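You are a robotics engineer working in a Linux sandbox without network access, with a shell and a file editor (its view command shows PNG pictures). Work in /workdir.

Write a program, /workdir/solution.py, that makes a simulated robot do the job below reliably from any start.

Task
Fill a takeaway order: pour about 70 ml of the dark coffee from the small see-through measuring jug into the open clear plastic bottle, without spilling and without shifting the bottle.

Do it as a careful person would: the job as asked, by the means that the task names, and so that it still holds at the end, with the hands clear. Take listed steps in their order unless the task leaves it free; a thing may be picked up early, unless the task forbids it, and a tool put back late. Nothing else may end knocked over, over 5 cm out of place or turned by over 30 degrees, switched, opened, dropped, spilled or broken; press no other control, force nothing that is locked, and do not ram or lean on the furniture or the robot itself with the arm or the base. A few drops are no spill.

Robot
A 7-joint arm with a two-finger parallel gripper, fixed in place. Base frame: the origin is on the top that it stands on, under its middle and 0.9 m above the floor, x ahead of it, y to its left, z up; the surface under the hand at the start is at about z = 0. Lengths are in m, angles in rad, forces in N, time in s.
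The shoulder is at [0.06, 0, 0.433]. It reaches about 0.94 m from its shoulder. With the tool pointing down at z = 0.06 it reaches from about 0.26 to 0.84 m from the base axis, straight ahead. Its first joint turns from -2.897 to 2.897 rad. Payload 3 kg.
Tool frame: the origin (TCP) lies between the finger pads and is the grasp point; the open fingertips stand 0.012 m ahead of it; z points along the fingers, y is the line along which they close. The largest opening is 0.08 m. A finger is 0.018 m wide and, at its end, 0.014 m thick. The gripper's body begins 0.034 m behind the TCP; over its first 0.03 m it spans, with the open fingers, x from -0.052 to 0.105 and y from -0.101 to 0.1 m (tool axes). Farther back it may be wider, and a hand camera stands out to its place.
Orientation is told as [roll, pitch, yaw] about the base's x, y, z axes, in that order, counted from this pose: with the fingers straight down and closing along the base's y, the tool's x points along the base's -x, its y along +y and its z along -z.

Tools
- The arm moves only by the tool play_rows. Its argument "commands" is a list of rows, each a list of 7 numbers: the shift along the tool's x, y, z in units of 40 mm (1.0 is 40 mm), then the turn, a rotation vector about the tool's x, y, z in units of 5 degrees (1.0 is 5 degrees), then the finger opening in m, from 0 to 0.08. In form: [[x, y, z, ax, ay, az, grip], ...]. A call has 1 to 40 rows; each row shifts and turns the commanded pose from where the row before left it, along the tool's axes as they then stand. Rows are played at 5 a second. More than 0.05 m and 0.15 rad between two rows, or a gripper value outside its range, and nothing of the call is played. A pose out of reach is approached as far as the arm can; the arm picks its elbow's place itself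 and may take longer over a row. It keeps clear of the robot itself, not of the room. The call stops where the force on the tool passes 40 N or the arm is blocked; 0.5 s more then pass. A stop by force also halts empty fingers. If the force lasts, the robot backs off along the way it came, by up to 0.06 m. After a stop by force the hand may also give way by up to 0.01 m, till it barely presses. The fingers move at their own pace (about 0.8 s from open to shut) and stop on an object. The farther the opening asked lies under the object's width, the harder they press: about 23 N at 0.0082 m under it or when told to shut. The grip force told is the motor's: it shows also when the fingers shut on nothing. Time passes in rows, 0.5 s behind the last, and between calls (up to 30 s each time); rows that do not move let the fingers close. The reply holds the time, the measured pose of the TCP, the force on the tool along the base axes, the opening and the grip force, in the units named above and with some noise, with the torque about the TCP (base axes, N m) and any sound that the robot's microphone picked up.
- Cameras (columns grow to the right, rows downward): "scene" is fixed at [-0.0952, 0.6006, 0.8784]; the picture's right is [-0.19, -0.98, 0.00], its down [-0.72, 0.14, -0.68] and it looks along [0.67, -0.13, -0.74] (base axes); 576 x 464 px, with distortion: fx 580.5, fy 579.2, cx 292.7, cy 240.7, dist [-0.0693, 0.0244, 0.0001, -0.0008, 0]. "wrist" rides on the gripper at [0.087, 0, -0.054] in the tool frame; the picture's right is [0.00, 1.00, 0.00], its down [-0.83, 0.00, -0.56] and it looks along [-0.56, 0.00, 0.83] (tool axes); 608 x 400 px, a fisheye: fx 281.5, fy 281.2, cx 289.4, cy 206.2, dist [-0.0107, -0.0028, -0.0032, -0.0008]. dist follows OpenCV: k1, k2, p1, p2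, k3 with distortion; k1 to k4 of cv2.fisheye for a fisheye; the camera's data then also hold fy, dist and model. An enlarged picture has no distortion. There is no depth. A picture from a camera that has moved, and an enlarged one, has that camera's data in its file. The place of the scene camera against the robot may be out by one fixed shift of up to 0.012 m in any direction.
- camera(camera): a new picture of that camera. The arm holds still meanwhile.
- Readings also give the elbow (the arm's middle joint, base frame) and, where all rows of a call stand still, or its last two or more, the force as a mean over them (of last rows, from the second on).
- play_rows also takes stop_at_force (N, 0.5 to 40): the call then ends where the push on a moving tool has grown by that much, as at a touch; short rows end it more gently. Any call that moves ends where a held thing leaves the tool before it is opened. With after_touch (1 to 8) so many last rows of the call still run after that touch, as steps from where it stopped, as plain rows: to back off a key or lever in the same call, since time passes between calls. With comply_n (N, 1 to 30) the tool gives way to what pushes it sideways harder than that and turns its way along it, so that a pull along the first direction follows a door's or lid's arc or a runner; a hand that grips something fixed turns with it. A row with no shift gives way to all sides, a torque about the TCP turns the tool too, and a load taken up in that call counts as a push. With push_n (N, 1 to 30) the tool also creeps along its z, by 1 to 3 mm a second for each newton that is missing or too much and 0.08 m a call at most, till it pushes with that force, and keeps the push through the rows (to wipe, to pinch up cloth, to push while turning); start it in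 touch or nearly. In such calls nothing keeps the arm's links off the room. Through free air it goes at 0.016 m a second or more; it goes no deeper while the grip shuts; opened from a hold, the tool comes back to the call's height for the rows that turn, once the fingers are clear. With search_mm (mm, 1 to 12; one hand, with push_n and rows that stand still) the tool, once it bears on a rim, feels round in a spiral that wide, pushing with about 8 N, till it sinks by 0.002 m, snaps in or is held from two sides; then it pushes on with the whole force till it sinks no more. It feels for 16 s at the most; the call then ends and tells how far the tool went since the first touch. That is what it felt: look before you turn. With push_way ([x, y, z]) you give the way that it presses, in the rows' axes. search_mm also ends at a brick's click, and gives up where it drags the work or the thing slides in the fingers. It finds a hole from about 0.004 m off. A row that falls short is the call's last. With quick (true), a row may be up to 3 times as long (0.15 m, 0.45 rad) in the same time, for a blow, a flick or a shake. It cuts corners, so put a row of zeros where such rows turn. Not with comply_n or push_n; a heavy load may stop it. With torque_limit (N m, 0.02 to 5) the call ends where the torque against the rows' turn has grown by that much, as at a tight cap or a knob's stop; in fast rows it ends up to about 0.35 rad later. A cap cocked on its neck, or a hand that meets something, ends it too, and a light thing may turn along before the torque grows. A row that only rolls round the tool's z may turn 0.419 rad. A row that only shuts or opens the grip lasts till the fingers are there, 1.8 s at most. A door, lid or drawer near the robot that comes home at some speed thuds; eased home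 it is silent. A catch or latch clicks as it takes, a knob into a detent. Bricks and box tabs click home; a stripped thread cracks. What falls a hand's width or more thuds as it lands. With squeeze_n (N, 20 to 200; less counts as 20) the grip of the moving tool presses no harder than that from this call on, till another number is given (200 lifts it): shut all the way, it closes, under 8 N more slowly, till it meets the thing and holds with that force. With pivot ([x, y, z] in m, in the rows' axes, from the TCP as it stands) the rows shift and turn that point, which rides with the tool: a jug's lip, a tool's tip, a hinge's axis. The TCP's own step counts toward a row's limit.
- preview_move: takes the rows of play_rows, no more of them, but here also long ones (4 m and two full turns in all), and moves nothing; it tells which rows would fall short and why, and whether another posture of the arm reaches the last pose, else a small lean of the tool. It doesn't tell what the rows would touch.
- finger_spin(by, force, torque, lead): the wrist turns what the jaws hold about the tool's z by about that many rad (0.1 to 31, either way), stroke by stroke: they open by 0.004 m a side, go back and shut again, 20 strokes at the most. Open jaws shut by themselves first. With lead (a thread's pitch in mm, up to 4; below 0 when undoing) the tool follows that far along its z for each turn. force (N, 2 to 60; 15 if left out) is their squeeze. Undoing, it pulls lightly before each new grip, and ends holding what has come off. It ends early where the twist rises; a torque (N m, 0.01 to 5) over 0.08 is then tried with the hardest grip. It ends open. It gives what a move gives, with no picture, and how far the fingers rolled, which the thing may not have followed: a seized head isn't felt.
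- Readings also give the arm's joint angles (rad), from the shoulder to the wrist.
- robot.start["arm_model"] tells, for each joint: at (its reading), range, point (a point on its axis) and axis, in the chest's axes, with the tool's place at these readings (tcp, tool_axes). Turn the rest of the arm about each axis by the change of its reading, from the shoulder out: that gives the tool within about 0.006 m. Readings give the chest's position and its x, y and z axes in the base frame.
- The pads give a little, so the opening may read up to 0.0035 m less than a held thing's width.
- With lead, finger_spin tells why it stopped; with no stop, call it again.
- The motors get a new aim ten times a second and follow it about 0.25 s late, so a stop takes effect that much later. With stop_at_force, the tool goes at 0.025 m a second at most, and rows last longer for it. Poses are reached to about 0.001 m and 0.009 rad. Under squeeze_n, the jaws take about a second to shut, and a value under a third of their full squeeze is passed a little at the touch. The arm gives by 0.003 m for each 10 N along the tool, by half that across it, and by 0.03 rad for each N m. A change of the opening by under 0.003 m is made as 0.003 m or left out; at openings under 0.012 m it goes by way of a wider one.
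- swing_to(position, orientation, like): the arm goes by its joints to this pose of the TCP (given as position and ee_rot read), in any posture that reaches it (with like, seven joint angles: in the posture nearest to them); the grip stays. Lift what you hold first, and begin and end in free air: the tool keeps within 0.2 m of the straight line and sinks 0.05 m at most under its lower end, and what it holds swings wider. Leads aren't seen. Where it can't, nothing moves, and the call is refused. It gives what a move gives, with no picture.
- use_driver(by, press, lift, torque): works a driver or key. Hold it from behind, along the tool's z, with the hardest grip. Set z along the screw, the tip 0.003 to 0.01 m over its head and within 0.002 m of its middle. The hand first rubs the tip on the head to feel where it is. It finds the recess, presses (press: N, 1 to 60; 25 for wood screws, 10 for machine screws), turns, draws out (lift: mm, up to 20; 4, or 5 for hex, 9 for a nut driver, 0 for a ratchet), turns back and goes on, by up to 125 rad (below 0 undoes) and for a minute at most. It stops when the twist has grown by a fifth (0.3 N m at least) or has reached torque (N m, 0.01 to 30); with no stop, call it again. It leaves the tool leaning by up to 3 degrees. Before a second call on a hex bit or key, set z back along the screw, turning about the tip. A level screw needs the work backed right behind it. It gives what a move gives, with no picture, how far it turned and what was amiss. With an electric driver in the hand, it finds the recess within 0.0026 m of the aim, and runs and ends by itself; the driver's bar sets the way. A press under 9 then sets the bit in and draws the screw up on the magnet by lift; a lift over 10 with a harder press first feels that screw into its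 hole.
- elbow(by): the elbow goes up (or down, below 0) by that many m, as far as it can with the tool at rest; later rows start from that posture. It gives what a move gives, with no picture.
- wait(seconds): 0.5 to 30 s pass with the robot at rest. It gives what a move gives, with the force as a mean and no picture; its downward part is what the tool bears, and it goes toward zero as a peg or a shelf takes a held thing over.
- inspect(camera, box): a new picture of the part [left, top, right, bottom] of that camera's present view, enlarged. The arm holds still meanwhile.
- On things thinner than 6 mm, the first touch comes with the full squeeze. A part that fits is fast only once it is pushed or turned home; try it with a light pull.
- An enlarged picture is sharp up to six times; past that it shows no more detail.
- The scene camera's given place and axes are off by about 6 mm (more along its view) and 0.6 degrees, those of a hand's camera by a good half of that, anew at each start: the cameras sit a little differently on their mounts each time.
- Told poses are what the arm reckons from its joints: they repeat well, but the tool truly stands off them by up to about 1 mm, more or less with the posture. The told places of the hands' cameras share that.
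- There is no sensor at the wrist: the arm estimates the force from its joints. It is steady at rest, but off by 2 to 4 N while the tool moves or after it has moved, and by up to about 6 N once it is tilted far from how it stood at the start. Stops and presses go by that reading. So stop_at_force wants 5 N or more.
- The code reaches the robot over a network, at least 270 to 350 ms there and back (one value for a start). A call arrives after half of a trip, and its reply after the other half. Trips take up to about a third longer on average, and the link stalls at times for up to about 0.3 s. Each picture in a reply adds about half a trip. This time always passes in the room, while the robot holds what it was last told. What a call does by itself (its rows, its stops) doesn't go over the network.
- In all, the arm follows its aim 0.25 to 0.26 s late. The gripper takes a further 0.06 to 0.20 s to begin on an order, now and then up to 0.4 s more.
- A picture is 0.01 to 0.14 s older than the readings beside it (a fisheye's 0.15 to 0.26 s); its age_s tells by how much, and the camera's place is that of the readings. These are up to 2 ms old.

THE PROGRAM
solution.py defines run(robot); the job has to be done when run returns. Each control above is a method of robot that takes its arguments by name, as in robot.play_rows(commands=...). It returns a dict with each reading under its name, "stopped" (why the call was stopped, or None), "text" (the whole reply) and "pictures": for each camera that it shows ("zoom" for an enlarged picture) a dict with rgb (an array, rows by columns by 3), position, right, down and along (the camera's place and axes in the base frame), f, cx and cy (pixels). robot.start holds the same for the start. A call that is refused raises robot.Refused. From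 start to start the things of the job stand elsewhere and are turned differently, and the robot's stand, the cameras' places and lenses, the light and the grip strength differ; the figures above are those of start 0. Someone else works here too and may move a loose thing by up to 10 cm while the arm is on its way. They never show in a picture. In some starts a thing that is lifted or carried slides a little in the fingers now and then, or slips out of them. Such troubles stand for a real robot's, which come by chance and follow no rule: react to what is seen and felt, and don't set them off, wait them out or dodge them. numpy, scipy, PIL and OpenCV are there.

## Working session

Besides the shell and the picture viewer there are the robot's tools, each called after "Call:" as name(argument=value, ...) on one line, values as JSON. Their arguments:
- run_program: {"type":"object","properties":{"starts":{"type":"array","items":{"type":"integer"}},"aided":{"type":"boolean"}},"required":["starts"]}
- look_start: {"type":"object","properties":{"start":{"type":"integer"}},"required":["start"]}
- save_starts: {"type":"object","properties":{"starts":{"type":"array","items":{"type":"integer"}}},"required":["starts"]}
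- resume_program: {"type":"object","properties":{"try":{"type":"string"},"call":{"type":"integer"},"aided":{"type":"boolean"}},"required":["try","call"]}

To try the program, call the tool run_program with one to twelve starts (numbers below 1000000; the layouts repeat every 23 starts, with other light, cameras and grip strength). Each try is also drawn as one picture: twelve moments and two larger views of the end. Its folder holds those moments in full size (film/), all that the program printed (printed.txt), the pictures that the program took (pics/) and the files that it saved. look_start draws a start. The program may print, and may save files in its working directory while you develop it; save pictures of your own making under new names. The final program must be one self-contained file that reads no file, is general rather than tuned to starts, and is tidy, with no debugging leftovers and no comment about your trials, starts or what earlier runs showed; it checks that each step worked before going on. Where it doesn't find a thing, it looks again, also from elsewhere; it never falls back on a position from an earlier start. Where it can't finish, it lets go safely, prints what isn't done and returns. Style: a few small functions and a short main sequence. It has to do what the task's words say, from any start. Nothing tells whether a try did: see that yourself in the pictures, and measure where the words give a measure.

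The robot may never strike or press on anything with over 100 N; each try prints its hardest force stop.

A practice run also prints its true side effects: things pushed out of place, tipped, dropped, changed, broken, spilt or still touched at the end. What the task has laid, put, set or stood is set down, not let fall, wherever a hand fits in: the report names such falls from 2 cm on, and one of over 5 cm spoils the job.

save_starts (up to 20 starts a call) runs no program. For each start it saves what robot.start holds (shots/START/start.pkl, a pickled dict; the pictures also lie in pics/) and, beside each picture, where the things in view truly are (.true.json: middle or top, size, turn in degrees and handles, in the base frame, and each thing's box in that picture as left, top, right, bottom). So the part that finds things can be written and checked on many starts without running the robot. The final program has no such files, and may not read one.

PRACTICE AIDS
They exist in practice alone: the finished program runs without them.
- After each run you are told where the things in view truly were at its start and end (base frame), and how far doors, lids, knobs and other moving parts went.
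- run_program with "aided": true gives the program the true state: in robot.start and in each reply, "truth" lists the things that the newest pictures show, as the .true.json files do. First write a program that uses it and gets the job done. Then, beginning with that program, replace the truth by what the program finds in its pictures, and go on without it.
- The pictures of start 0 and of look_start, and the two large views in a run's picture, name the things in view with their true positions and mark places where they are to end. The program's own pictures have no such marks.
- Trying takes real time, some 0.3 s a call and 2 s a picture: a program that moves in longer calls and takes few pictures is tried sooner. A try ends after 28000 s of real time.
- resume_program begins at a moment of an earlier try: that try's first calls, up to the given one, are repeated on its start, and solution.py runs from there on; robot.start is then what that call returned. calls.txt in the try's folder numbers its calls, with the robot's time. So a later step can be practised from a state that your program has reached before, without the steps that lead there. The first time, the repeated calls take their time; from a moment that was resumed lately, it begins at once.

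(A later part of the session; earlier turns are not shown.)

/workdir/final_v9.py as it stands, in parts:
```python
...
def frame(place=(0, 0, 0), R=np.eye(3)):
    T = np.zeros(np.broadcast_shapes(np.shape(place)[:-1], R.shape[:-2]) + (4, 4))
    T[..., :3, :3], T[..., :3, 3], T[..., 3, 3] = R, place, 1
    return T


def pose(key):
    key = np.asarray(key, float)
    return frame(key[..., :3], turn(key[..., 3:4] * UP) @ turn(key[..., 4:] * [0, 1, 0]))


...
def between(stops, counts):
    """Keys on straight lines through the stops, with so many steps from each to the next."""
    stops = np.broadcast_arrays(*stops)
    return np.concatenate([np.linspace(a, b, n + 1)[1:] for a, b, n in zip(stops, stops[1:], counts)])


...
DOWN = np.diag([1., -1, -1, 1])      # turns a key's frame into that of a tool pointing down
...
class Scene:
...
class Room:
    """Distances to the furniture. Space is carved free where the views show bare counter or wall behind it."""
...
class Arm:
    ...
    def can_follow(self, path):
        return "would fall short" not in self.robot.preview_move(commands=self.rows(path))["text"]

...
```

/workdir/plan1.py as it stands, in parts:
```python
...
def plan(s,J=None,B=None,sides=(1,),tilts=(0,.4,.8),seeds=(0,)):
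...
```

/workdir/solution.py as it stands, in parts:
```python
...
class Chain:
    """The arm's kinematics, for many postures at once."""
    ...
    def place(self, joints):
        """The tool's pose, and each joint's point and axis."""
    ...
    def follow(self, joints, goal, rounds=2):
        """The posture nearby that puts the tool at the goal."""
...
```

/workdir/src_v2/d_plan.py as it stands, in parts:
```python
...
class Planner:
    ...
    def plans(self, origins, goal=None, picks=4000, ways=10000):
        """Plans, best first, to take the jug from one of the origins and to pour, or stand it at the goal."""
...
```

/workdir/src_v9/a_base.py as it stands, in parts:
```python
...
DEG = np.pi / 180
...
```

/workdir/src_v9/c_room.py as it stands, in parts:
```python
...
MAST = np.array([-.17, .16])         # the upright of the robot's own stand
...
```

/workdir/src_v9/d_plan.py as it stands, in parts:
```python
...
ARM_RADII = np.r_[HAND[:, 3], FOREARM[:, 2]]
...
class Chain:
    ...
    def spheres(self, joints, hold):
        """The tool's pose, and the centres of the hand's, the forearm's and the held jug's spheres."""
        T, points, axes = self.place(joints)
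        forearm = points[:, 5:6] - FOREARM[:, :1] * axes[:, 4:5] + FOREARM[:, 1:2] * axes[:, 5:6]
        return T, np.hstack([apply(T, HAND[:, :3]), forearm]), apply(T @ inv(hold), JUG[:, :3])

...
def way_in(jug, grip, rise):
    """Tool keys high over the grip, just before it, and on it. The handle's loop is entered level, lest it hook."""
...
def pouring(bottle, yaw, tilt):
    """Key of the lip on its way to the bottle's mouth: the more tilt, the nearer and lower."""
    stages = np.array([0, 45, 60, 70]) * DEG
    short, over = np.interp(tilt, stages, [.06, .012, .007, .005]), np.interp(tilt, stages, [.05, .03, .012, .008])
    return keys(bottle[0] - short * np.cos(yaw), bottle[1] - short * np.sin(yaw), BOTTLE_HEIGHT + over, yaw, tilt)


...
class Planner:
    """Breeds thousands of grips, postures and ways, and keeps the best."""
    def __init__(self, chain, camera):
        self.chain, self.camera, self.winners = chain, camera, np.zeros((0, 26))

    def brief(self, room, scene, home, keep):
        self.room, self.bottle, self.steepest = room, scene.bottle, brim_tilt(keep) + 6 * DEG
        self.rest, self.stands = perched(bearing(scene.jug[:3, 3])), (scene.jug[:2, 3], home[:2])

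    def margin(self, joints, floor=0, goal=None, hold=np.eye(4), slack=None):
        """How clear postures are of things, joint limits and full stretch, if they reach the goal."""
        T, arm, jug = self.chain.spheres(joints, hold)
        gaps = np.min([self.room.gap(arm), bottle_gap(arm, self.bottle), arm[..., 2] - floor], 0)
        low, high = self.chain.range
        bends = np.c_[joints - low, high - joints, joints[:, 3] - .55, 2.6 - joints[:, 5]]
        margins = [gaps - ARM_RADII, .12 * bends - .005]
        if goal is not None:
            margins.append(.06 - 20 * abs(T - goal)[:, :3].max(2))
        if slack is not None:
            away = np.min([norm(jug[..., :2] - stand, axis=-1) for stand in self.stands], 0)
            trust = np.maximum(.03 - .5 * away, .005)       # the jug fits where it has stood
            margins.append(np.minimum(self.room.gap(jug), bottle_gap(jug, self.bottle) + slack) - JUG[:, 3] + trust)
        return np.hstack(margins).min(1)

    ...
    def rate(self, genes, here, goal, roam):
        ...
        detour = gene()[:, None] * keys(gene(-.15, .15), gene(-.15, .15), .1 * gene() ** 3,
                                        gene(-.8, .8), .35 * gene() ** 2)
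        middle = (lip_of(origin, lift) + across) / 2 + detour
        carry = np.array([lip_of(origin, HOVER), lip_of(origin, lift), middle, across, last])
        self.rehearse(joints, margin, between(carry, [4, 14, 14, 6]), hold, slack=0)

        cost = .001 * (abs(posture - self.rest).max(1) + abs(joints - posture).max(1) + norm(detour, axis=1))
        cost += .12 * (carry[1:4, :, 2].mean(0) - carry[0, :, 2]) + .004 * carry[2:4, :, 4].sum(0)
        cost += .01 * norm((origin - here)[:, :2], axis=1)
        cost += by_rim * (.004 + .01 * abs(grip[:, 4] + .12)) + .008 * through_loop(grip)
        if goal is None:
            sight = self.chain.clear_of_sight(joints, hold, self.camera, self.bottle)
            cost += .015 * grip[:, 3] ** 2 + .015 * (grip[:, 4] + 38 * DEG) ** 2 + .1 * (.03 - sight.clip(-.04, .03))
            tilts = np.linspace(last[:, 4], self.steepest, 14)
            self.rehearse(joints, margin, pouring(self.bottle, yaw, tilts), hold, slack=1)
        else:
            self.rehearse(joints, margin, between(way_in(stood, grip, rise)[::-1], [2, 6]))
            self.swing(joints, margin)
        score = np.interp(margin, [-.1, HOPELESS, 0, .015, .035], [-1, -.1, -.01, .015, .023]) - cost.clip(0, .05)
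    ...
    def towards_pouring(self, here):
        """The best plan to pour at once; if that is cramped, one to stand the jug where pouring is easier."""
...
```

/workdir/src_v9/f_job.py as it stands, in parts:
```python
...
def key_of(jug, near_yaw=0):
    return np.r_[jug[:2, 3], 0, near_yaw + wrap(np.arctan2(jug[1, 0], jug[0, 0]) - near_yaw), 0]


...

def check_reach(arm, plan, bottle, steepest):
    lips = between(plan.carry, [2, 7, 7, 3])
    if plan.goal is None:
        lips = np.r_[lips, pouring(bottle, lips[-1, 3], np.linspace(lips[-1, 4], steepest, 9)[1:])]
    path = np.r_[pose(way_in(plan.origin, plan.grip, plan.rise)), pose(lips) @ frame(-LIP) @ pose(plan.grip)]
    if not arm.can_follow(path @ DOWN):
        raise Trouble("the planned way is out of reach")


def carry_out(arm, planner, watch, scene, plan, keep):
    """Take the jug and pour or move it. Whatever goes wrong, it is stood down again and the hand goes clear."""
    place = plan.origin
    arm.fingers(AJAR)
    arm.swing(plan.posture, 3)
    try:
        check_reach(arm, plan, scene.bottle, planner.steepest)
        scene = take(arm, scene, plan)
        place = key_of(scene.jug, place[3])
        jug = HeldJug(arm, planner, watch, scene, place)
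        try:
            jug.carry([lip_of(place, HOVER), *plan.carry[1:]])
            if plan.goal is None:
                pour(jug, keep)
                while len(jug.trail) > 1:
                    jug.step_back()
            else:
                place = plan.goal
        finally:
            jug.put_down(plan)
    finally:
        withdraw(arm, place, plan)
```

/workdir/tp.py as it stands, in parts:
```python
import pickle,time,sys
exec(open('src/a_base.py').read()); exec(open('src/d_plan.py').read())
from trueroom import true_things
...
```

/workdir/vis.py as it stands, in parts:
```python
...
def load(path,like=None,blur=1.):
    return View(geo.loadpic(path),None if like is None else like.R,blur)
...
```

Call:
resume_program(try="053_start2016", call=86)

```text
start 2016: the program ran to its end; ended at 173 s after 1 calls; force stops 0; side effects: none; picture: runs/057_start2016/film.png
truly, at the start (base frame, m): measuring jug middle [0.484, 0.461, 0.061], turned 40.0 degrees; takeaway bottle middle [0.161, 0.532, 0.084], turned -82.0 degrees; pastry brush middle [0.587, 0.193, 0.319], turned 12.0 degrees; butter lump middle [0.547, 0.129, 0.31], turned -90.0 degrees; steel dish middle [0.552, 0.152, 0.3], turned -90.0 degrees; waffle iron lid middle [0.361, 0.132, 0.227], turned to -0.0 degrees (shut 0.0, open 86.0); waffle iron middle [0.392, 0.132, 0.14], turned -90.0 degrees
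truly, at the end (base frame, m): measuring jug middle [0.491, 0.468, 0.061], turned 40.0 degrees; takeaway bottle middle [0.161, 0.532, 0.084], turned -82.0 degrees; jar lid middle [0.55, 0.74, 0.126], turned -90.0 degrees; pastry brush middle [0.587, 0.193, 0.319], turned 12.0 degrees; jar mug middle [0.55, 0.722, 0.065], turned -90.0 degrees; steel dish middle [0.552, 0.152, 0.3], turned -90.0 degrees; butter lump middle [0.547, 0.129, 0.31], turned -90.0 degrees; waffle iron lid middle [0.361, 0.132, 0.227], turned to -0.0 degrees (shut 0.0, open 86.0); waffle iron middle [0.392, 0.132, 0.14], turned -90.0 degrees; bottle cap middle [0.29, 0.74, 0.008], turned -90.0 degrees
truly, parts that move: waffle iron lid turns from 0 (shut) to 86 (open) degrees: -0 at the start, -0 to -0 on the way, -0 at the end
would fall short: row 29, 30 (row 29: the arm would meet the robot's body; short by 0.02 m and 0.175 rad; another posture of the arm reaches the last pose)
[1.522, 0.881, -0.969, 1.499, 0.745, 1.232, -0.29] [0.532, 0.5028, 0.2906] [0.002, 0.064, 0.714]
```

```bash
cd /workdir && cp final_v9.py solution.py
```

```text
(no output)
```

```bash
cd /workdir && cat > t_self.py <<'EOF'
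import pickle,numpy as np
from solution import *
np.set_printoptions(precision=2,suppress=True,linewidth=200)
st=pickle.load(open('shots/2016/start.pkl','rb')); ch=Chain(st)
P=pickle.load(open('runs/055_start2016/plans.pkl','rb'))
for p in P:
  for start in (p['at'],[1.522, 0.881, -0.969, 1.499, 0.745, 1.232, -0.29]):
    j=np.array([start])
    for T in p['path']: j=ch.follow(j,T,4)
    T,pts,ax=ch.place(j); print(j[0],'elbow',pts[0,3],'wrist',pts[0,5],'tool',T[0,:3,3],'yaw',p['carry'][-1,3]/DEG)
EOF
python t_self.py; cat x_self.py | head -30; cat x_mast.py | head -30; sed -n 1,80p src/a_base.py
```

```text
[ 1.13  0.63  0.04  1.76  0.79  1.79 -2.59] elbow [0.17 0.23 0.64] wrist [0.29 0.53 0.42] tool [0.11 0.51 0.28] yaw 19.301519086348442
[ 1.51  0.69 -0.42  1.73  0.97  1.95 -2.7 ] elbow [0.11 0.26 0.63] wrist [0.29 0.54 0.42] tool [0.11 0.51 0.28] yaw 19.301519086348442
[ 0.6   0.8   0.69  1.73  0.42  1.67 -2.38] elbow [0.25 0.2  0.61] wrist [0.3  0.53 0.4 ] tool [0.11 0.51 0.28] yaw 24.776747853150432
[ 1.52  0.72 -0.42  1.67  0.9   2.01 -2.74] elbow [0.11 0.26 0.62] wrist [0.29 0.55 0.42] tool [0.11 0.51 0.28] yaw 24.776747853150432
[ 0.93  0.78  0.35  1.57  0.42  1.93 -2.57] elbow [0.2  0.24 0.6 ] wrist [0.29 0.57 0.41] tool [0.12 0.5  0.28] yaw 38.57071657843768
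[ 1.54  0.8  -0.42  1.52  0.74  2.14 -2.85] elbow [0.1  0.28 0.6 ] wrist [0.27 0.59 0.42] tool [0.12 0.5  0.28] yaw 38.57071657843768
[ 0.76  0.75  0.5   1.7   0.5   1.75 -2.47] elbow [0.23 0.21 0.62] wrist [0.3  0.54 0.41] tool [0.11 0.51 0.28] yaw 26.745569206806817
[ 1.5   0.73 -0.4   1.65  0.88  2.03 -2.75] elbow [0.11 0.26 0.62] wrist [0.28 0.56 0.42] tool [0.11 0.51 0.28] yaw 26.745569206806817


def run(robot):
    np.set_printoptions(precision=2, suppress=True, linewidth=200)
    arm = Arm(robot); get_ready(arm)
    for j7 in np.arange(-3.5, 2.01, .5):
        out = []
        for j6 in (.4, .2, .1, 0, -.1, -.2, -.3, -.4, -.5):
            want = np.array([1.2, -.1, 0, 1.6, 0, j6, j7])
            try:
                arm.swing(want); off = abs(np.array(arm.reply["joint angles"]) - want).max()
            except Trouble as t:
                off = 9; print(t)
            out.append(off)
            if off > .1: print(np.array(arm.reply["joint angles"])); break
        print(j7, np.array(out))
def run(robot):
    arm=Arm(robot); np.set_printoptions(precision=3,suppress=True,linewidth=200)
    def short(t): return ' | '.join(l for l in t.split('\n') if not l.startswith(('force','torque','grip','finger','chest','time','ee_rot')))[:330]
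    q=np.array(arm.reply['joint angles'])
    a=q.copy(); a[3]=.8
    b=perched(.9); b[3]=.8
    for attempt in range(2):
      try:
        for x in (a,b,perched(.9)):
            arm.swing(x,3); print(short(arm.reply['text']))
        return
      except Trouble as t:
        print(t); a[0]+=.3
"""Pour about 70 ml of coffee from the measuring jug into the bottle, and put the jug back.

Poses are 4 x 4 frames. A key is the short form (x, y, z, yaw, tilt) of a pose, whose yaw
may run past a full turn. The jug's frame stands under its middle, with x towards the spout.
"""
from contextlib import suppress
from dataclasses import dataclass, replace

import cv2
import numpy as np
from numpy.linalg import inv, norm
from scipy import ndimage as ndi
from scipy.optimize import least_squares
from scipy.spatial.transform import Rotation
from scipy.stats import qmc

DEG = np.pi / 180
UP = np.array([0, 0, 1.])
SHOULDER = np.array([.06, 0, 0])
RANDOM = np.random.default_rng(0)


class Trouble(Exception):
    """A step did not work out."""


# ---------------------------------------------------------------- frames

def turn(vector):
    vector = np.asarray(vector, float)
    return Rotation.from_rotvec(vector.reshape(-1, 3)).as_matrix().reshape(*vector.shape, 3)


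def rotvec(R):
    return Rotation.from_matrix(R.reshape(-1, 3, 3)).as_rotvec().reshape(R.shape[:-1])


def frame(place=(0, 0, 0), R=np.eye(3)):
    T = np.zeros(np.broadcast_shapes(np.shape(place)[:-1], R.shape[:-2]) + (4, 4))
    T[..., :3, :3], T[..., :3, 3], T[..., 3, 3] = R, place, 1
    return T


def pose(key):
    key = np.asarray(key, float)
    return frame(key[..., :3], turn(key[..., 3:4] * UP) @ turn(key[..., 4:] * [0, 1, 0]))


def keys(*parts):
    return np.stack(np.broadcast_arrays(*parts), -1).astype(float)


def between(stops, counts):
    """Keys on straight lines through the stops, with so many steps from each to the next."""
    stops = np.broadcast_arrays(*stops)
    return np.concatenate([np.linspace(a, b, n + 1)[1:] for a, b, n in zip(stops, stops[1:], counts)])


def apply(T, points):
    return points @ T[..., :3, :3].swapaxes(-1, -2) + T[..., None, :3, 3]


def apart(a, b, distance, angle):
    """Whether two poses differ by more than the distance or the angle."""
    return norm((a - b)[:3, 3]) > distance or norm(rotvec(a[:3, :3].T @ b[:3, :3])) > angle


def wrap(angle):
    return (angle + np.pi) % (2 * np.pi) - np.pi


def outward(angle):
    return keys(np.cos(angle), np.sin(angle), 0)


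def bearing(place):
    return np.arctan2(place[1], place[0] - SHOULDER[0])


DOWN = np.diag([1., -1, -1, 1])      # turns a key's frame into that of a tool pointing down
```

```bash
cd /workdir && awk '{printf "%s:%s ", $1,$4}' runs/053_start2017/calls.txt | cut -c1-2600; echo; ls runs/ | grep 1028; grep -h -i "meet\|fall short\|fell short" runs/*/printed.txt | sort | uniq -c | sort -rn | head; grep -l "out of reach\|fell short" runs/04*/printed.txt runs/05*/printed.txt
```

```text
1:swing_to 2:swing_to 3:camera 4:swing_to 5:camera 6:swing_to 7:camera 8:swing_to 9:camera 10:swing_to 11:camera 12:swing_to 13:camera 14:swing_to 15:inspect 16:swing_to 17:inspect 18:inspect 19:swing_to 20:camera 21:inspect 22:swing_to 23:camera 24:inspect 25:swing_to 26:play_rows 27:swing_to 28:swing_to 29:swing_to 30:preview_move 31:play_rows 32:camera 33:play_rows 34:camera 35:play_rows 36:play_rows 37:camera 38:play_rows 39:camera 40:inspect 41:play_rows 42:camera 43:inspect 44:play_rows 45:camera 46:inspect 47:play_rows 48:camera 49:inspect 50:play_rows 51:camera 52:inspect 53:play_rows 54:camera 55:inspect 56:play_rows 57:camera 58:play_rows 59:camera 60:play_rows 61:camera 62:play_rows 63:camera 64:play_rows 65:camera 66:play_rows 67:camera 68:play_rows 69:play_rows 70:play_rows 71:camera 72:play_rows 73:play_rows 74:play_rows 75:play_rows 76:swing_to 77:swing_to 78:swing_to 79:swing_to 80:play_rows 81:camera 82:swing_to 83:camera 84:swing_to 85:camera 86:swing_to 87:camera 88:swing_to 89:camera 90:swing_to 91:camera 92:swing_to 93:inspect 94:swing_to 95:inspect 96:inspect 97:swing_to 98:camera 99:inspect 100:swing_to 101:camera 102:inspect 103:swing_to 104:play_rows 105:swing_to 106:swing_to 107:swing_to 108:preview_move 109:play_rows 110:camera 111:play_rows 112:camera 113:play_rows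 114:play_rows 115:camera 116:play_rows 117:camera 118:inspect 119:play_rows 120:camera 121:inspect 122:play_rows 123:camera 124:inspect 125:play_rows 126:camera 127:inspect 128:play_rows 129:camera 130:inspect 131:play_rows 132:camera 133:inspect 134:play_rows 135:camera 136:play_rows 137:camera 138:play_rows 139:camera 140:play_rows 141:camera 142:play_rows 143:camera 144:play_rows 145:camera 146:play_rows 147:camera 148:play_rows 149:camera 150:play_rows 151:camera 152:play_rows 153:play_rows 154:camera 155:play_rows 156:camera 157:play_rows 158:camera 159:play_rows 160:camera 161:play_rows 162:play_rows 163:play_rows 164:play_rows 165:swing_to 166:swing_to 167:swing_to 168:swing_to 169:play_rows 170:camera 171:swing_to 172:camera 173:swing_to 174:camera 175:swing_to 176:camera 177:swing_to 178:camera 179:swing_to 180:camera 181:swing_to 182:camera 183:swing_to 184:inspect 185:swing_to 186:inspect 187:inspect 188:swing_to 189:camera 190:inspect 191:swing_to 192:camera 193:inspect 194:swing_to 195:play_rows 196:swing_to 197:swing_to 198:swing_to 199:preview_move 200:play_rows 201:camera 202:play_rows 203:camera 204:play_rows 205:play_rows 206:camera 207:play_rows 208:camera 209:inspect 210:play_rows 211:camera 212:inspect 213:play_rows 214:camera 215:inspect 216:pl

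046_start1028
047_start1028
048_start1028
      3 out of reach, approached as far as the arm can: row 1 (row 1: the arm would meet the robot's body; short by 0.025 m and 0.0 rad)
      3 Looking again, since the arm fell short of its goal.
      2 position: [-0.0479, 0.3864, 0.5084] | joint angles: [-0.075, -1.723, 0.791, 2.217, 1.169, 2.272, 0.764] | elbow: [-0.2559, 0.083, 0.443] | out of reach, approached as far as the arm can: row 1 (row 1: the arm would meet the robot's body; short by 0.02 m and 0.0 rad) | joints allow a turn about the tool's z of: [1.222, 0.0]
      1 {'stopped': None, 'text': 'would fall short: row 2 (row 2: the arm is stretched; short by 0.423 m and 0.0 rad; no clear posture reaches the last pose from here)', 'would fall short': 'row 2 (row 2: the arm is stretched; short by 0.423 m and 0.0 rad; no clear posture reaches the last pose from here)', 'truth': [{'name': 'measuring jug', 'centre': [0.138, 0.582, 0.061], 'size': [0.117, 0.085, 0.122], 'yaw': 159.0, 'tilt': 0, 'foot_top_z': [0.0, 0.122], 'handles': [[0.089, 0.601, 0.074]]}, {'name': 'takeaway bottle', 'centre': [0.505, 0.502, 0.084], 'size': [0.06, 0.06, 0.168], 'yaw': -3.0, 'tilt': 0, 'foot_top_z': [0.0, 0.168]}, {'name': 'waffle iron lid', 'centre': [0.361, 0.182, 0.227], 'handles': [[0.163, 0.182, 0.236]], 'moves': 'turns', 'axis': [0.0, 1.0, 0.0], 'pivot': [0.476, 0.182, 0.257], 'now': -0.0, 'shut_open': [0.0, 86.0]}, {'name': 'butter lump', 'centre': [0.547, 0.179, 0.31], 'size': [0.106, 0.131, 0.052], 'yaw': -90.0, 'tilt': 0, 'foot_top_z': [0.284, 0.336]}, {'name': 'steel dish', 'centre': [0.552, 0.202, 0.3], 'size': [0.144, 0.14, 0.041], 'yaw': -90.0, 'tilt': 0, 'foot_top_z': [0.28, 0.321]}, {'name': 'pastry brush', 'centre': [0.587, 0.243, 0.319], 'size': [0.14, 0.022, 0.008], 'yaw':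 12.0, 'tilt': 27, 'foot_top_z': [0.284, 0.355]}, {'name': 'waffle iron', 'centre': [0.392, 0.182, 0.14], 'size': [0.34, 0.403, 0.28], 'yaw': -90.0, 'tilt': 0, 'foot_top_z': [0.0, 0.28]}, {'name': 'waffle heat dial', 'centre': [0.182, 0.281, 0.064], 'handles': [[0.176, 0.281, 0.064]], 'moves': 'turns', 'axis': [1.0, 0.0, 0.0], 'pivot': [0.189, 0.281, 0.064], 'now': 0.0, 'shut_open': [0.0, 210.0]}], 'pictures': {}}
      1 would fall short: row 29, 30 (row 29: the arm would meet the robot's body; short by 0.02 m and 0.175 rad; another posture of the arm reaches the last pose)
      1 position: [-0.0688, 0.3864, 0.5089] | joint angles: [0.126, -1.545, 0.88, 2.222, 1.086, 2.086, 0.908] | elbow: [-0.26, 0.0239, 0.4941] | out of reach, approached as far as the arm can: row 4 (row 4: the arm would meet the robot's body; short by 0.01 m and 0.0 rad) | joints allow a turn about the tool's z of: [1.222, 0.0]
      1 position: [-0.0477, 0.3864, 0.5084] | joint angles: [-0.075, -1.723, 0.791, 2.217, 1.169, 2.272, 0.763] | elbow: [-0.2559, 0.083, 0.443] | out of reach, approached as far as the arm can: row 2 (row 2: the arm would meet the robot's body; short by 0.019 m and 0.0 rad) | joints allow a turn about the tool's z of: [1.222, 0.0]
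      1 out of reach, approached as far as the arm can: row 8 (row 8: the arm would meet the robot's body; short by 0.005 m and 0.07 rad)
      1 out of reach, approached as far as the arm can: row 3 (row 3: the arm would meet the robot's body; short by 0.005 m and 0.017 rad)
      1 out of reach, approached as far as the arm can: row 2 (row 2: the arm would meet the robot's body; short by 0.003 m and 0.122 rad)
runs/044_start1016/printed.txt
runs/046_start1028/printed.txt
runs/053_start2016/printed.txt
runs/053_start2017/printed.txt
```

```bash
cd /workdir && sed -n 56,76p runs/053_start2017/calls.txt; cat runs/047_start1028/printed.txt runs/048_start1028/printed.txt | cut -c1-700 | head -30; cat > solution.py <<'EOF'
def run(robot):
    print(robot.start['text'][:2000])
    r=robot.wait(seconds=1); print(r['text'])
EOF
```

```text
56 99.7 s play_rows
57 99.9 s camera
58 102.7 s play_rows
59 103.0 s camera
60 105.3 s play_rows
61 105.6 s camera
62 107.8 s play_rows
63 108.1 s camera
64 110.4 s play_rows
65 110.6 s camera
66 112.9 s play_rows
67 113.2 s camera
68 115.5 s play_rows
69 124.1 s play_rows
70 126.5 s play_rows
71 126.8 s camera
72 129.2 s play_rows
73 131.2 s play_rows
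74 133.0 s play_rows
75 135.6 s play_rows
76 137.1 s swing_to
time_s: 126.3
position: [0.2929, 0.608, 0.2732]
ee_rot: [0.04, -1.105, 0.445]
force: [-1.1, 0.7, -0.9]
torque: [-0.09, 0.14, -0.45]
grip_width: 0.0098
finger_force: 34.5
joint angles: [2.48, 1.211, -1.175, 2.213, 0.372, -0.129, 1.082]
elbow: [-0.1359, 0.249, 0.5149]
joints allow a turn about the tool's z of: [1.047, 0.0]
chest position: [0.0, -0.0, 0.4328]
chest axes: [[1.0, 0.0, 0.0], [0.0, 1.0, 0.0], [0.0, 0.0, 1.0]]
{'stopped': None, 'time_s': 126.3, 'position': [0.2929, 0.608, 0.2732], 'ee_rot': [0.04, -1.105, 0.445], 'force': [-1.1, 0.7, -0.9], 'torque': [-0.09, 0.14, -0.45], 'grip_width': 0.0098, 'finger_force': 34.5, 'joint angles': [2.48, 1.211, -1.175, 2.213, 0.372, -0.129, 1.082], 'elbow': [-0.1359, 0.249, 0.5149], "joints allow a turn about the tool's z of": [1.047, 0.0], 'chest position': [0.0, -0.0, 0.4328], 'chest axes': [[1.0, 0.0, 0.0], [0.0, 1.0, 0.0], [0.0, 0.0, 1.0]]}
time_s: 123.6
position: [0.2929, 0.608, 0.2732]
ee_rot: [0.04, -1.105, 0.445]
force: [-1.1, 0.7, -0.9]
torque: [-0.08, 0.15, -0.45]
grip_width: 0.0098
finger_force: 34.5
joint angles: [2.48, 1.211, -1.175, 2.213, 0.372, -0.129, 1.082]
elbow: [-0.1359, 0.249, 0.5149]
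joints allow a turn about the tool's z of: [1.047, 0.0]
chest position: [0.0, -0.0, 0.4328]
chest axes: [[1.0, 0.0, 0.0], [0.0, 1.0, 0.0], [0.0, 0.0, 1.0]]
{'stopped': None, 'time_s': 123.6, 'position': [0.2929, 0.608, 0.2732], 'ee_rot': [0.04, -1.105, 0.445], 'force': [-1.1, 0.7, -0.9], 'torque': [-0.08, 0.15, -0.45], 'grip_width': 0.0098, 'finger_force': 34.5, 'joint angles': [2.48, 1.211, -1.175, 2.213, 0.372, -0.129, 1.082], 'elbow': [-0.1359, 0.249, 0.5149], "joints allow a turn about the tool's z of": [1.047, 0.0], 'chest position': [0.0, -0.0, 0.4328], 'chest axes': [[1.0, 0.0, 0.0], [0.0, 1.0, 0.0], [0.0, 0.0, 1.0]]}
```

Call:
resume_program(try="053_start2017", call=68)

```text
start 2017: the program ran to its end; ended at 117 s after 1 calls; force stops 0; side effects: jug tipped; jug is still touched; picture: runs/058_start2017/film.png
truly, at the start (base frame, m): measuring jug middle [0.493, 0.479, 0.061], turned 6.0 degrees; takeaway bottle middle [0.23, 0.576, 0.084], turned -53.0 degrees; waffle iron lid middle [0.361, 0.182, 0.227], turned to -0.0 degrees (shut 0.0, open 86.0); pastry brush middle [0.587, 0.243, 0.319], turned 12.0 degrees; steel dish middle [0.552, 0.202, 0.3], turned -90.0 degrees; butter lump middle [0.547, 0.179, 0.31], turned -90.0 degrees; waffle heat dial middle [0.182, 0.281, 0.064], turned to 0.0 degrees (shut 0.0, open 210.0); waffle iron middle [0.392, 0.182, 0.14], turned -90.0 degrees
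truly, at the end (base frame, m): measuring jug middle [0.312, 0.593, 0.216], turned 11.0 degrees; takeaway bottle middle [0.23, 0.576, 0.084], turned -53.0 degrees; bottle cap middle [0.29, 0.79, 0.008], turned -90.0 degrees; jar lid middle [0.55, 0.79, 0.126], turned -90.0 degrees; waffle heat dial middle [0.182, 0.281, 0.064], turned to 0.0 degrees (shut 0.0, open 210.0); jar mug middle [0.55, 0.772, 0.065], turned -90.0 degrees; waffle iron lid middle [0.361, 0.182, 0.227], turned to -0.0 degrees (shut 0.0, open 86.0); frothing disc middle [0.406, 1.007, 0.225], turned to 0.0 degrees (shut 0.0, open 360.0); blender jar middle [0.406, 1.023, 0.298], turned -90.0 degrees; drive coupling middle [0.406, 1.007, 0.175], turned to 0.0 degrees (shut 0.0, open 360.0); blender hood middle [0.389, 1.007, 0.395], turned to -0.0 degrees (shut 0.0, open 98.0); pastry brush middle [0.587, 0.243, 0.319], turned 12.0 degrees
truly, parts that move: waffle iron lid turns from 0 (shut) to 86 (open) degrees: -0 at the start, -0 to -0 on the way, -0 at the end; waffle heat dial turns from 0 (shut) to 210 (open) degrees: 0 at the start, 0 to 0 on the way, 0 at the end; blender speed dial turns from 0 (shut) to 120 (open) degrees: 0 at the start, 0 to 0 on the way, 0 at the end; drive coupling turns from 0 (shut) to 360 (open) degrees: 0 at the start, 0 to 0 on the way, 0 at the end; frothing disc turns from 0 (shut) to 360 (open) degrees: 0 at the start, 0 to 0 on the way, 0 at the end; pulse key slides from 0 (shut) to 2 (open) mm: -0 at the start, -0 to -0 on the way, -0 at the end; blender hood turns from 0 (shut) to 98 (open) degrees: -0 at the start, -0 to -0 on the way, -0 at the end
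time_s: 115.5
position: [0.2931, 0.5892, 0.2758]
ee_rot: [0.023, -1.159, 0.18]
force: [-1.3, 0.6, 0.0]
torque: [-0.13, 0.07, -0.08]
grip_width: 0.0098
finger_force: 23.7
joint angles: [2.478, 1.035, -1.232, 2.135, -0.668, 0.314, 2.068]
elbow: [-0.117, 0.2371, 0.5711]
joints allow a turn about the tool's z of: [0.0, -5.934]
chest position: [-0.0, 0.0001, 0.4332]
chest axes: [[1.0, 0.0, 0.0], [0.0, 1.0, 0.0], [0.0, 0.0, 1.0]]
time_s: 117.3
position: [0.2931, 0.5892, 0.2758]
ee_rot: [0.023, -1.159, 0.18]
force: [-1.3, 0.6, -0.1]
mean force: [-1.32, 0.59, -0.03]
torque: [-0.14, 0.03, -0.1]
grip_width: 0.0098
finger_force: 24.4
joint angles: [2.478, 1.035, -1.232, 2.135, -0.668, 0.314, 2.068]
elbow: [-0.117, 0.2371, 0.5711]
chest position: [-0.0, 0.0001, 0.4332]
chest axes: [[1.0, 0.0, 0.0], [0.0, 1.0, 0.0], [0.0, 0.0, 1.0]]
```

```bash
cd /workdir && cp final_v9.py solution.py
```

```text
(no output)
```

```bash
cd /workdir && cat > t_self2.py <<'EOF'
import pickle,glob,numpy as np
from solution import *
np.set_printoptions(precision=3,suppress=True,linewidth=200)
st=pickle.load(open('shots/2016/start.pkl','rb')); ch=Chain(st)
J=np.array([[2.48, 1.211, -1.175, 2.213, 0.372, -0.129, 1.082],[2.478, 1.035, -1.232, 2.135, -0.668, 0.314, 2.068],[-0.075, -1.723, 0.791, 2.217, 1.169, 2.272, 0.764],[0.126, -1.545, 0.88, 2.222, 1.086, 2.086, 0.908]])
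T,pts,ax=ch.place(J); _,arm,_=ch.spheres(J,np.eye(4))
for k in range(len(J)):
    print(J[k]); print(' upper end',pts[k,2],'elbow',pts[k,3],'mast gaps',(norm(arm[k,:,:2]-MAST,axis=-1)-.04-ARM_RADII)[-3:], norm(pts[k,2:4,:2]-MAST,axis=-1))
# all logged postures: how near did upper arm / elbow come, and largest j1
rows=[]
for f in sorted(glob.glob('runs/0[345]*/log.pkl')):
    try: L=pickle.load(open(f,'rb'))
    except Exception: continue
    Q=np.array([e[2]['joint angles'] for e in L if e[0]=='call' and 'joint angles' in e[2]][8:])
    if not len(Q): continue
    T,p,a=ch.place(Q); d=norm(p[:,2:4,:2]-MAST,axis=-1).min(1); i=d.argmin()
    rows.append((d[i],f[5:-8],Q[:,0].max(),Q[i],p[i,2],p[i,3]))
for r in sorted(rows,key=lambda r:r[0])[:14]: print('%.3f'%r[0],*r[1:])
print(len(rows))
EOF
python t_self2.py; grep -n MAST solution.py
```

```text
[ 2.48   1.211 -1.175  2.213  0.372 -0.129  1.082]
 upper end [-0.173  0.182  0.544] elbow [-0.136  0.249  0.515] mast gaps [0.176 0.124 0.061] [0.022 0.095]
[ 2.478  1.035 -1.232  2.135 -0.668  0.314  2.068]
 upper end [-0.154  0.167  0.594] elbow [-0.117  0.237  0.571] mast gaps [0.17  0.128 0.054] [0.017 0.094]
[-0.075 -1.723  0.791  2.217  1.169  2.272  0.764]
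 upper end [-0.252  0.023  0.385] elbow [-0.256  0.083  0.442] mast gaps [ 0.015 -0.018  0.016] [0.159 0.116]
[ 0.126 -1.545  0.88   2.222  1.086  2.086  0.908]
 upper end [-0.254 -0.04   0.441] elbow [-0.26   0.024  0.494] mast gaps [-0.004 -0.013  0.044] [0.216 0.164]
0.032 039_start241 2.473 [ 2.473  1.325 -1.223  1.653 -0.089  1.03   1.805] [-0.181  0.19   0.51 ] [-0.138  0.255  0.483]
0.059 039_start242 2.395 [ 2.395  0.829 -0.709  2.285  0.766  0.094 -2.534] [-0.111  0.158  0.647] [-0.106  0.226  0.6  ]
0.083 038_start231 2.351 [ 2.236  1.075 -0.588  1.639 -0.897  0.796 -0.794] [-0.112  0.219  0.583] [-0.096  0.273  0.523]
0.095 044_start1016 2.281 [ 2.281  0.712 -0.997  2.327 -0.569  0.211 -1.255] [-0.075  0.157  0.672] [-0.044  0.227  0.643]
0.096 044_start10 2.185 [ 2.185  0.937 -0.916  1.506  0.094  1.098  1.728] [-0.087  0.208  0.62 ] [-0.051  0.27   0.58 ]
0.097 035_start227 2.52 [ 2.203  0.822 -0.899  2.059  1.033  0.878  1.171] [-0.077  0.187  0.648] [-0.045  0.253  0.611]
0.105 051_start1039 2.307 [ 2.176  0.796 -0.805  2.239 -0.653  0.265 -1.026] [-0.069  0.186  0.654] [-0.042  0.252  0.613]
0.108 044_start20 2.196 [ 2.136  0.939 -0.33   1.983 -2.066  1.098 -0.084] [-0.077  0.215  0.62 ] [-0.079  0.269  0.557]
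0.116 039_start238 2.344 [ 2.344  0.574 -1.051  2.353  0.4    0.335 -2.339] [-0.06   0.123  0.698] [-0.033  0.197  0.676]
0.132 036_start230 2.068 [ 2.068  0.731 -0.796  1.902 -1.059  0.641 -0.937] [-0.041  0.185  0.668] [-0.009  0.251  0.63 ]
0.132 045_start20 2.047 [ 2.047  0.822 -0.168  2.033 -1.199  1.052 -0.351] [-0.046  0.206  0.648] [-0.059  0.261  0.589]
0.134 035_start229 2.046 [ 2.046  0.782 -0.565  1.792 -0.759  1.332 -0.768] [-0.042  0.198  0.657] [-0.025  0.262  0.608]
0.136 035_start221 2.049 [ 2.049  0.721 -0.518  2.22  -1.126  0.302 -0.768] [-0.036  0.185  0.67 ] [-0.025  0.252  0.623]
0.149 045_start239 1.977 [ 1.977  0.761 -0.909  2.199  1.454  0.766  1.178] [-0.026  0.2    0.662] [0.019 0.26  0.627]
37
310:MAST = np.array([-.17, .16])         # the upright of the robot's own stand
374:                          norm(points[..., :2] - MAST, axis=-1) - .04)
```

View /workdir/runs/058_start2017/film.png

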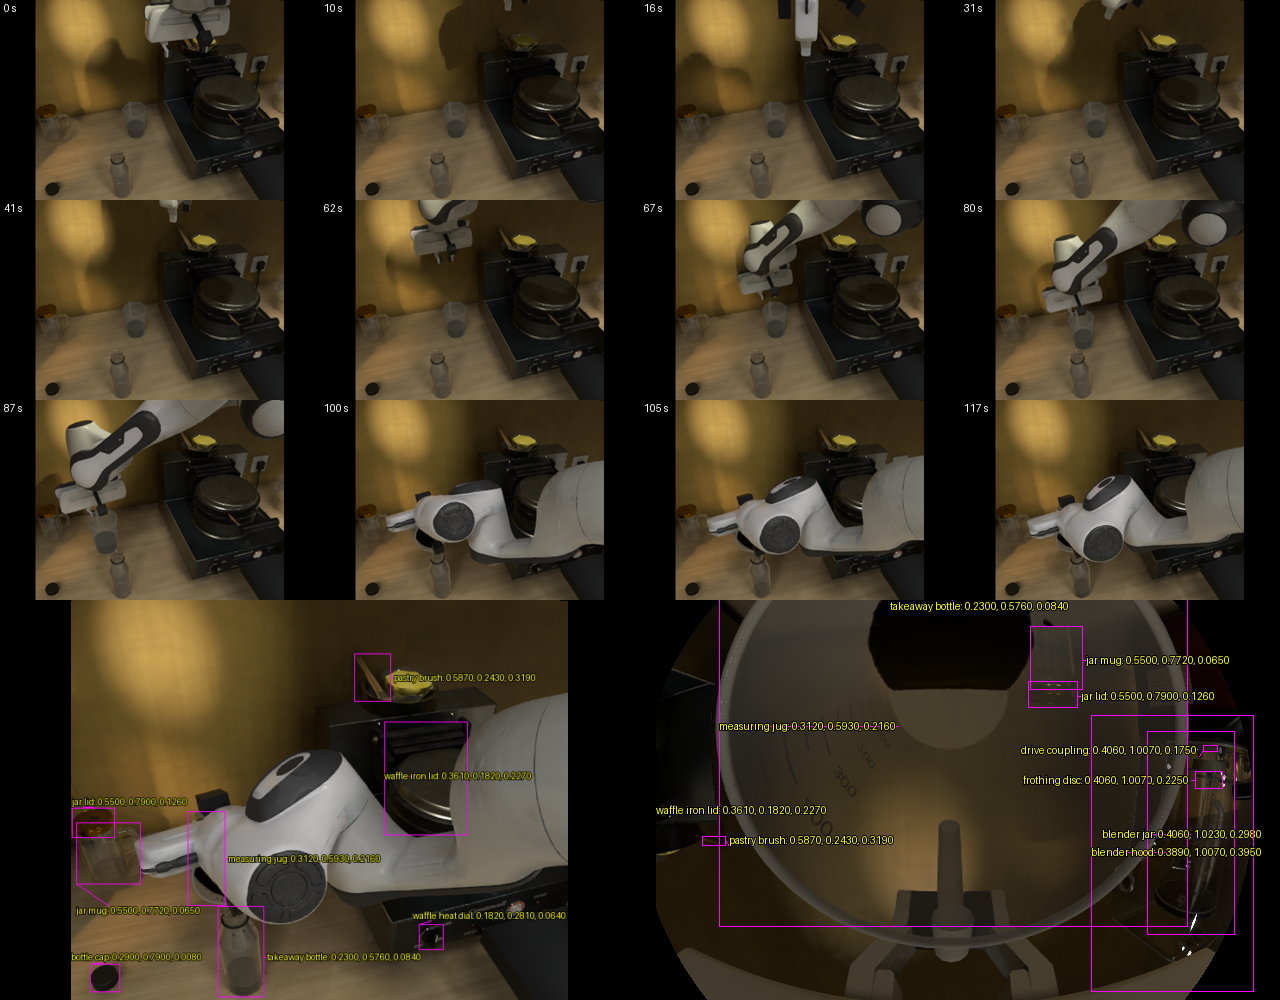

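```bash
cd /workdir && python - <<'EOF'
import re
p='src/d_plan.py'; s=open(p).read()
s=s.replace('''        self.chain, self.camera, self.winners = chain, camera, np.zeros((0, 26))
''','''        self.chain, self.camera = chain, camera
        self.winners, self.shunned = np.zeros((0, 26)), np.zeros((0, 7))

    def shun(self, plan):
        """Make plans that begin much like this one dearer from now on."""
        self.shunned = np.r_[self.shunned, [plan.posture]]
''')
s=s.replace('''        """How clear postures are of things, joint limits and full stretch, if they reach the goal."""''',
'''        """How clear postures are of things, joint limits, full stretch and the stand, if they reach the goal."""''')
s=s.replace('''joints[:, 3] - .55, 2.6 - joints[:, 5]]''','''joints[:, 3] - .55, 2.6 - joints[:, 5], 2.45 - joints[:, 0]]''')
s=s.replace('''        cost += .01 * norm((origin - here)[:, :2], axis=1)
''','''        cost += .01 * norm((origin - here)[:, :2], axis=1)
        cost += .02 * (.5 - abs(posture[:, None] - self.shunned).max(2)).clip(0).sum(1)
''')
open(p,'w').write(s)
p='src/f_job.py'; s=open(p).read()
s=s.replace('''def check_reach(arm, plan, bottle, steepest):
    lips = between(plan.carry, [2, 7, 7, 3])
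    if plan.goal is None:
        lips = np.r_[lips, pouring(bottle, lips[-1, 3], np.linspace(lips[-1, 4], steepest, 9)[1:])]
''','''def check_reach(arm, planner, plan):
    lips = between(plan.carry, [2, 7, 7, 3])
    if plan.goal is None:
        lips = np.r_[lips, pouring(planner.bottle, lips[-1, 3], np.linspace(lips[-1, 4], planner.steepest, 9)[1:])]
''')
s=s.replace('''    if not arm.can_follow(path @ DOWN):
''','''    if not arm.can_follow(path @ DOWN):
        planner.shun(plan)
''')
s=s.replace('check_reach(arm, plan, scene.bottle, planner.steepest)','check_reach(arm, planner, plan)')
open(p,'w').write(s)
EOF
./mk.sh; diff final_v9.py solution.py; awk 'length>120' solution.py; nproc
cat > t_cmp.py <<'EOF'
import pickle,glob,sys,importlib,numpy as np
from multiprocessing import Pool
np.set_printoptions(precision=2,suppress=True,linewidth=200)
def cases():
    out={}
    for f in sorted(glob.glob('runs/0[345]*/log.pkl')):
        L=pickle.load(open(f,'rb')); s=int(f.split('start')[1].split('/')[0])
        R=[e for e in L if e[0]=='room']
        if R: out[s%23]=(s,)+R[0][1:]
    out[99]=(2016,)+pickle.load(open('runs/055_start2016/room.pkl','rb'))
    return [out[k] for k in sorted(out)]
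def one(a):
    name,seed,(s,sc,corner,height)=a; M=importlib.import_module(name); M.RANDOM=np.random.default_rng(seed)
    st=pickle.load(open(f'shots/{s%23}/start.pkl','rb')); ch=M.Chain(st); pl=M.Planner(ch,np.array(st['pictures']['scene']['position']))
    scene=M.Scene(**sc); room=M.Room.__new__(M.Room); room.corner,room.height=corner,height
    room.distance=M.CELL*(M.ndi.distance_transform_edt(np.arange(90)>=height[...,None])-.5)
    here=M.key_of(scene.jug); pl.brief(room,scene,here,scene.ml-70); p=pl.towards_pouring(here)
    lips=M.between(p.carry,[4,14,14,6])
    if p.goal is None: lips=np.r_[lips,M.pouring(scene.bottle,lips[-1,3],np.linspace(lips[-1,4],pl.steepest,14))]
    path=np.r_[M.pose(M.between(M.way_in(p.origin,p.grip,p.rise),[6,2])),M.pose(lips)@M.frame(-M.LIP)@M.pose(p.grip)]@M.DOWN
    j=p.posture[None]; Q=[]
    for T in path: j=ch.follow(j,T); Q.append(j[0])
    Q=np.array(Q); return '%s s%3.0f m%3.0f j1 %.2f j6 %.2f'%('pour' if p.goal is None else 'move',1000*p.score,1000*p.margin,Q[:,0].max(),abs(Q[:,5]).min())
if __name__=='__main__':
    C=cases(); jobs=[(n,sd,c) for c in C for n in ('final_v9','solution') for sd in (0,1)]
    with Pool() as P: r=P.map(one,jobs,1)
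    for i,c in enumerate(C): print('%4d %2d'%(c[0],c[0]%23),' | '.join(r[4*i:4*i+2]),' || ',' | '.join(r[4*i+2:4*i+4]))
EOF
time OMP_NUM_THREADS=1 timeout 570 python t_cmp.py
```

```text
1034 solution.py
507c507,512
<         self.chain, self.camera, self.winners = chain, camera, np.zeros((0, 26))
---
>         self.chain, self.camera = chain, camera
>         self.winners, self.shunned = np.zeros((0, 26)), np.zeros((0, 7))
> 
>     def shun(self, plan):
>         """Make plans that begin much like this one dearer from now on."""
>         self.shunned = np.r_[self.shunned, [plan.posture]]
514c519
<         """How clear postures are of things, joint limits and full stretch, if they reach the goal."""
---
>         """How clear postures are of things, joint limits, full stretch and the stand, if they reach the goal."""
518c523
<         bends = np.c_[joints - low, high - joints, joints[:, 3] - .55, 2.6 - joints[:, 5]]
---
>         bends = np.c_[joints - low, high - joints, joints[:, 3] - .55, 2.6 - joints[:, 5], 2.45 - joints[:, 0]]
590a596
>         cost += .02 * (.5 - abs(posture[:, None] - self.shunned).max(2)).clip(0).sum(1)
964c970
< def check_reach(arm, plan, bottle, steepest):
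---
> def check_reach(arm, planner, plan):
967c973
<         lips = np.r_[lips, pouring(bottle, lips[-1, 3], np.linspace(lips[-1, 4], steepest, 9)[1:])]
---
>         lips = np.r_[lips, pouring(planner.bottle, lips[-1, 3], np.linspace(lips[-1, 4], planner.steepest, 9)[1:])]
969a976
>         planner.shun(plan)
979c986
<         check_reach(arm, plan, scene.bottle, planner.steepest)
---
>         check_reach(arm, planner, plan)
2
real	9m30.008s
user	0m0.470s
sys	0m0.024s
```

```bash
cd /workdir && pkill -f t_cmp.py; python - <<'EOF'
s=open('t_cmp.py').read()
s=s[:s.index("if __name__")]+'''if __name__=='__main__':
    C=[c for c in cases() if c[0]%23 in eval(sys.argv[1])]; jobs=[(n,0,c) for c in C for n in ('final_v9','solution')]
    with Pool(2) as P:
        for (n,_,c),r in zip(jobs,P.imap(one,jobs)): print('%4d %2d %-9s'%(c[0],c[0]%23,n),r,flush=True)
'''
open('t_cmp.py','w').write(s)
EOF
time OMP_NUM_THREADS=1 timeout 570 python t_cmp.py "[2016%23,2017%23,1028%23,241%23,242%23,231%23,1016%23,227%23,10,20]"
```

```text
1036  1 final_v9  pour s  8 m 20 j1 1.75 j6 0.65
1036  1 solution  pour s  9 m 21 j1 1.87 j6 0.97
1039  4 final_v9  pour s 21 m 35 j1 1.60 j6 0.80
1039  4 solution  pour s 21 m 35 j1 1.47 j6 0.80
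  10 10 final_v9  move s 13 m 31 j1 1.19 j6 1.06
  10 10 solution  move s  9 m 26 j1 1.31 j6 0.61
 241 11 final_v9  pour s 12 m 25 j1 2.54 j6 0.77
 241 11 solution  pour s  9 m 25 j1 1.48 j6 0.42
 242 12 final_v9  pour s 10 m 18 j1 2.57 j6 0.01
 242 12 solution  pour s  9 m 18 j1 2.10 j6 0.01
2016 15 final_v9  pour s  7 m 22 j1 1.52 j6 0.18
2016 15 solution  pour s  8 m 21 j1 1.65 j6 0.18
  20 20 final_v9  move s 16 m 35 j1 1.76 j6 0.44
  20 20 solution  move s 16 m 35 j1 1.82 j6 0.45
2016 15 final_v9  pour s  6 m 20 j1 1.82 j6 0.13
2016 15 solution  pour s  7 m 20 j1 1.50 j6 0.06
real	1m45.961s
user	3m29.204s
sys	0m0.388s
```

```bash
cd /workdir && cat > t_shun.py <<'EOF'
import pickle,numpy as np, solution as M
np.set_printoptions(precision=2,suppress=True,linewidth=200)
sc,corner,height=pickle.load(open('runs/055_start2016/room.pkl','rb'))
st=pickle.load(open('shots/2016/start.pkl','rb')); ch=M.Chain(st); pl=M.Planner(ch,np.array(st['pictures']['scene']['position']))
scene=M.Scene(**sc); room=M.Room.__new__(M.Room); room.corner,room.height=corner,height
room.distance=M.CELL*(M.ndi.distance_transform_edt(np.arange(90)>=height[...,None])-.5)
here=M.key_of(scene.jug); pl.brief(room,scene,here,scene.ml-70)
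class A:
    def can_follow(s,p): return False
for k in range(4):
    p=pl.towards_pouring(here); print('pour' if p.goal is None else 'move',p.posture,'s%.0f m%.0f'%(1000*p.score,1000*p.margin))
    try: M.check_reach(A(),pl,p)
    except M.Trouble as t: pass
EOF
OMP_NUM_THREADS=1 python t_shun.py; cp solution.py final_v10.py; cp -r src src_v10
```

```text
pour [ 1.34  0.76 -0.67  1.54  0.5   1.09 -0.18] s7 m19
move [ 1.09  0.61 -0.28  1.72  0.32  0.93  0.72] s17 m35
pour [ 0.73  0.53  0.1   1.52 -0.05  1.13  0.13] s6 m21
move [ 0.65  0.6   0.22  1.73 -0.04  0.91  0.88] s17 m35
```

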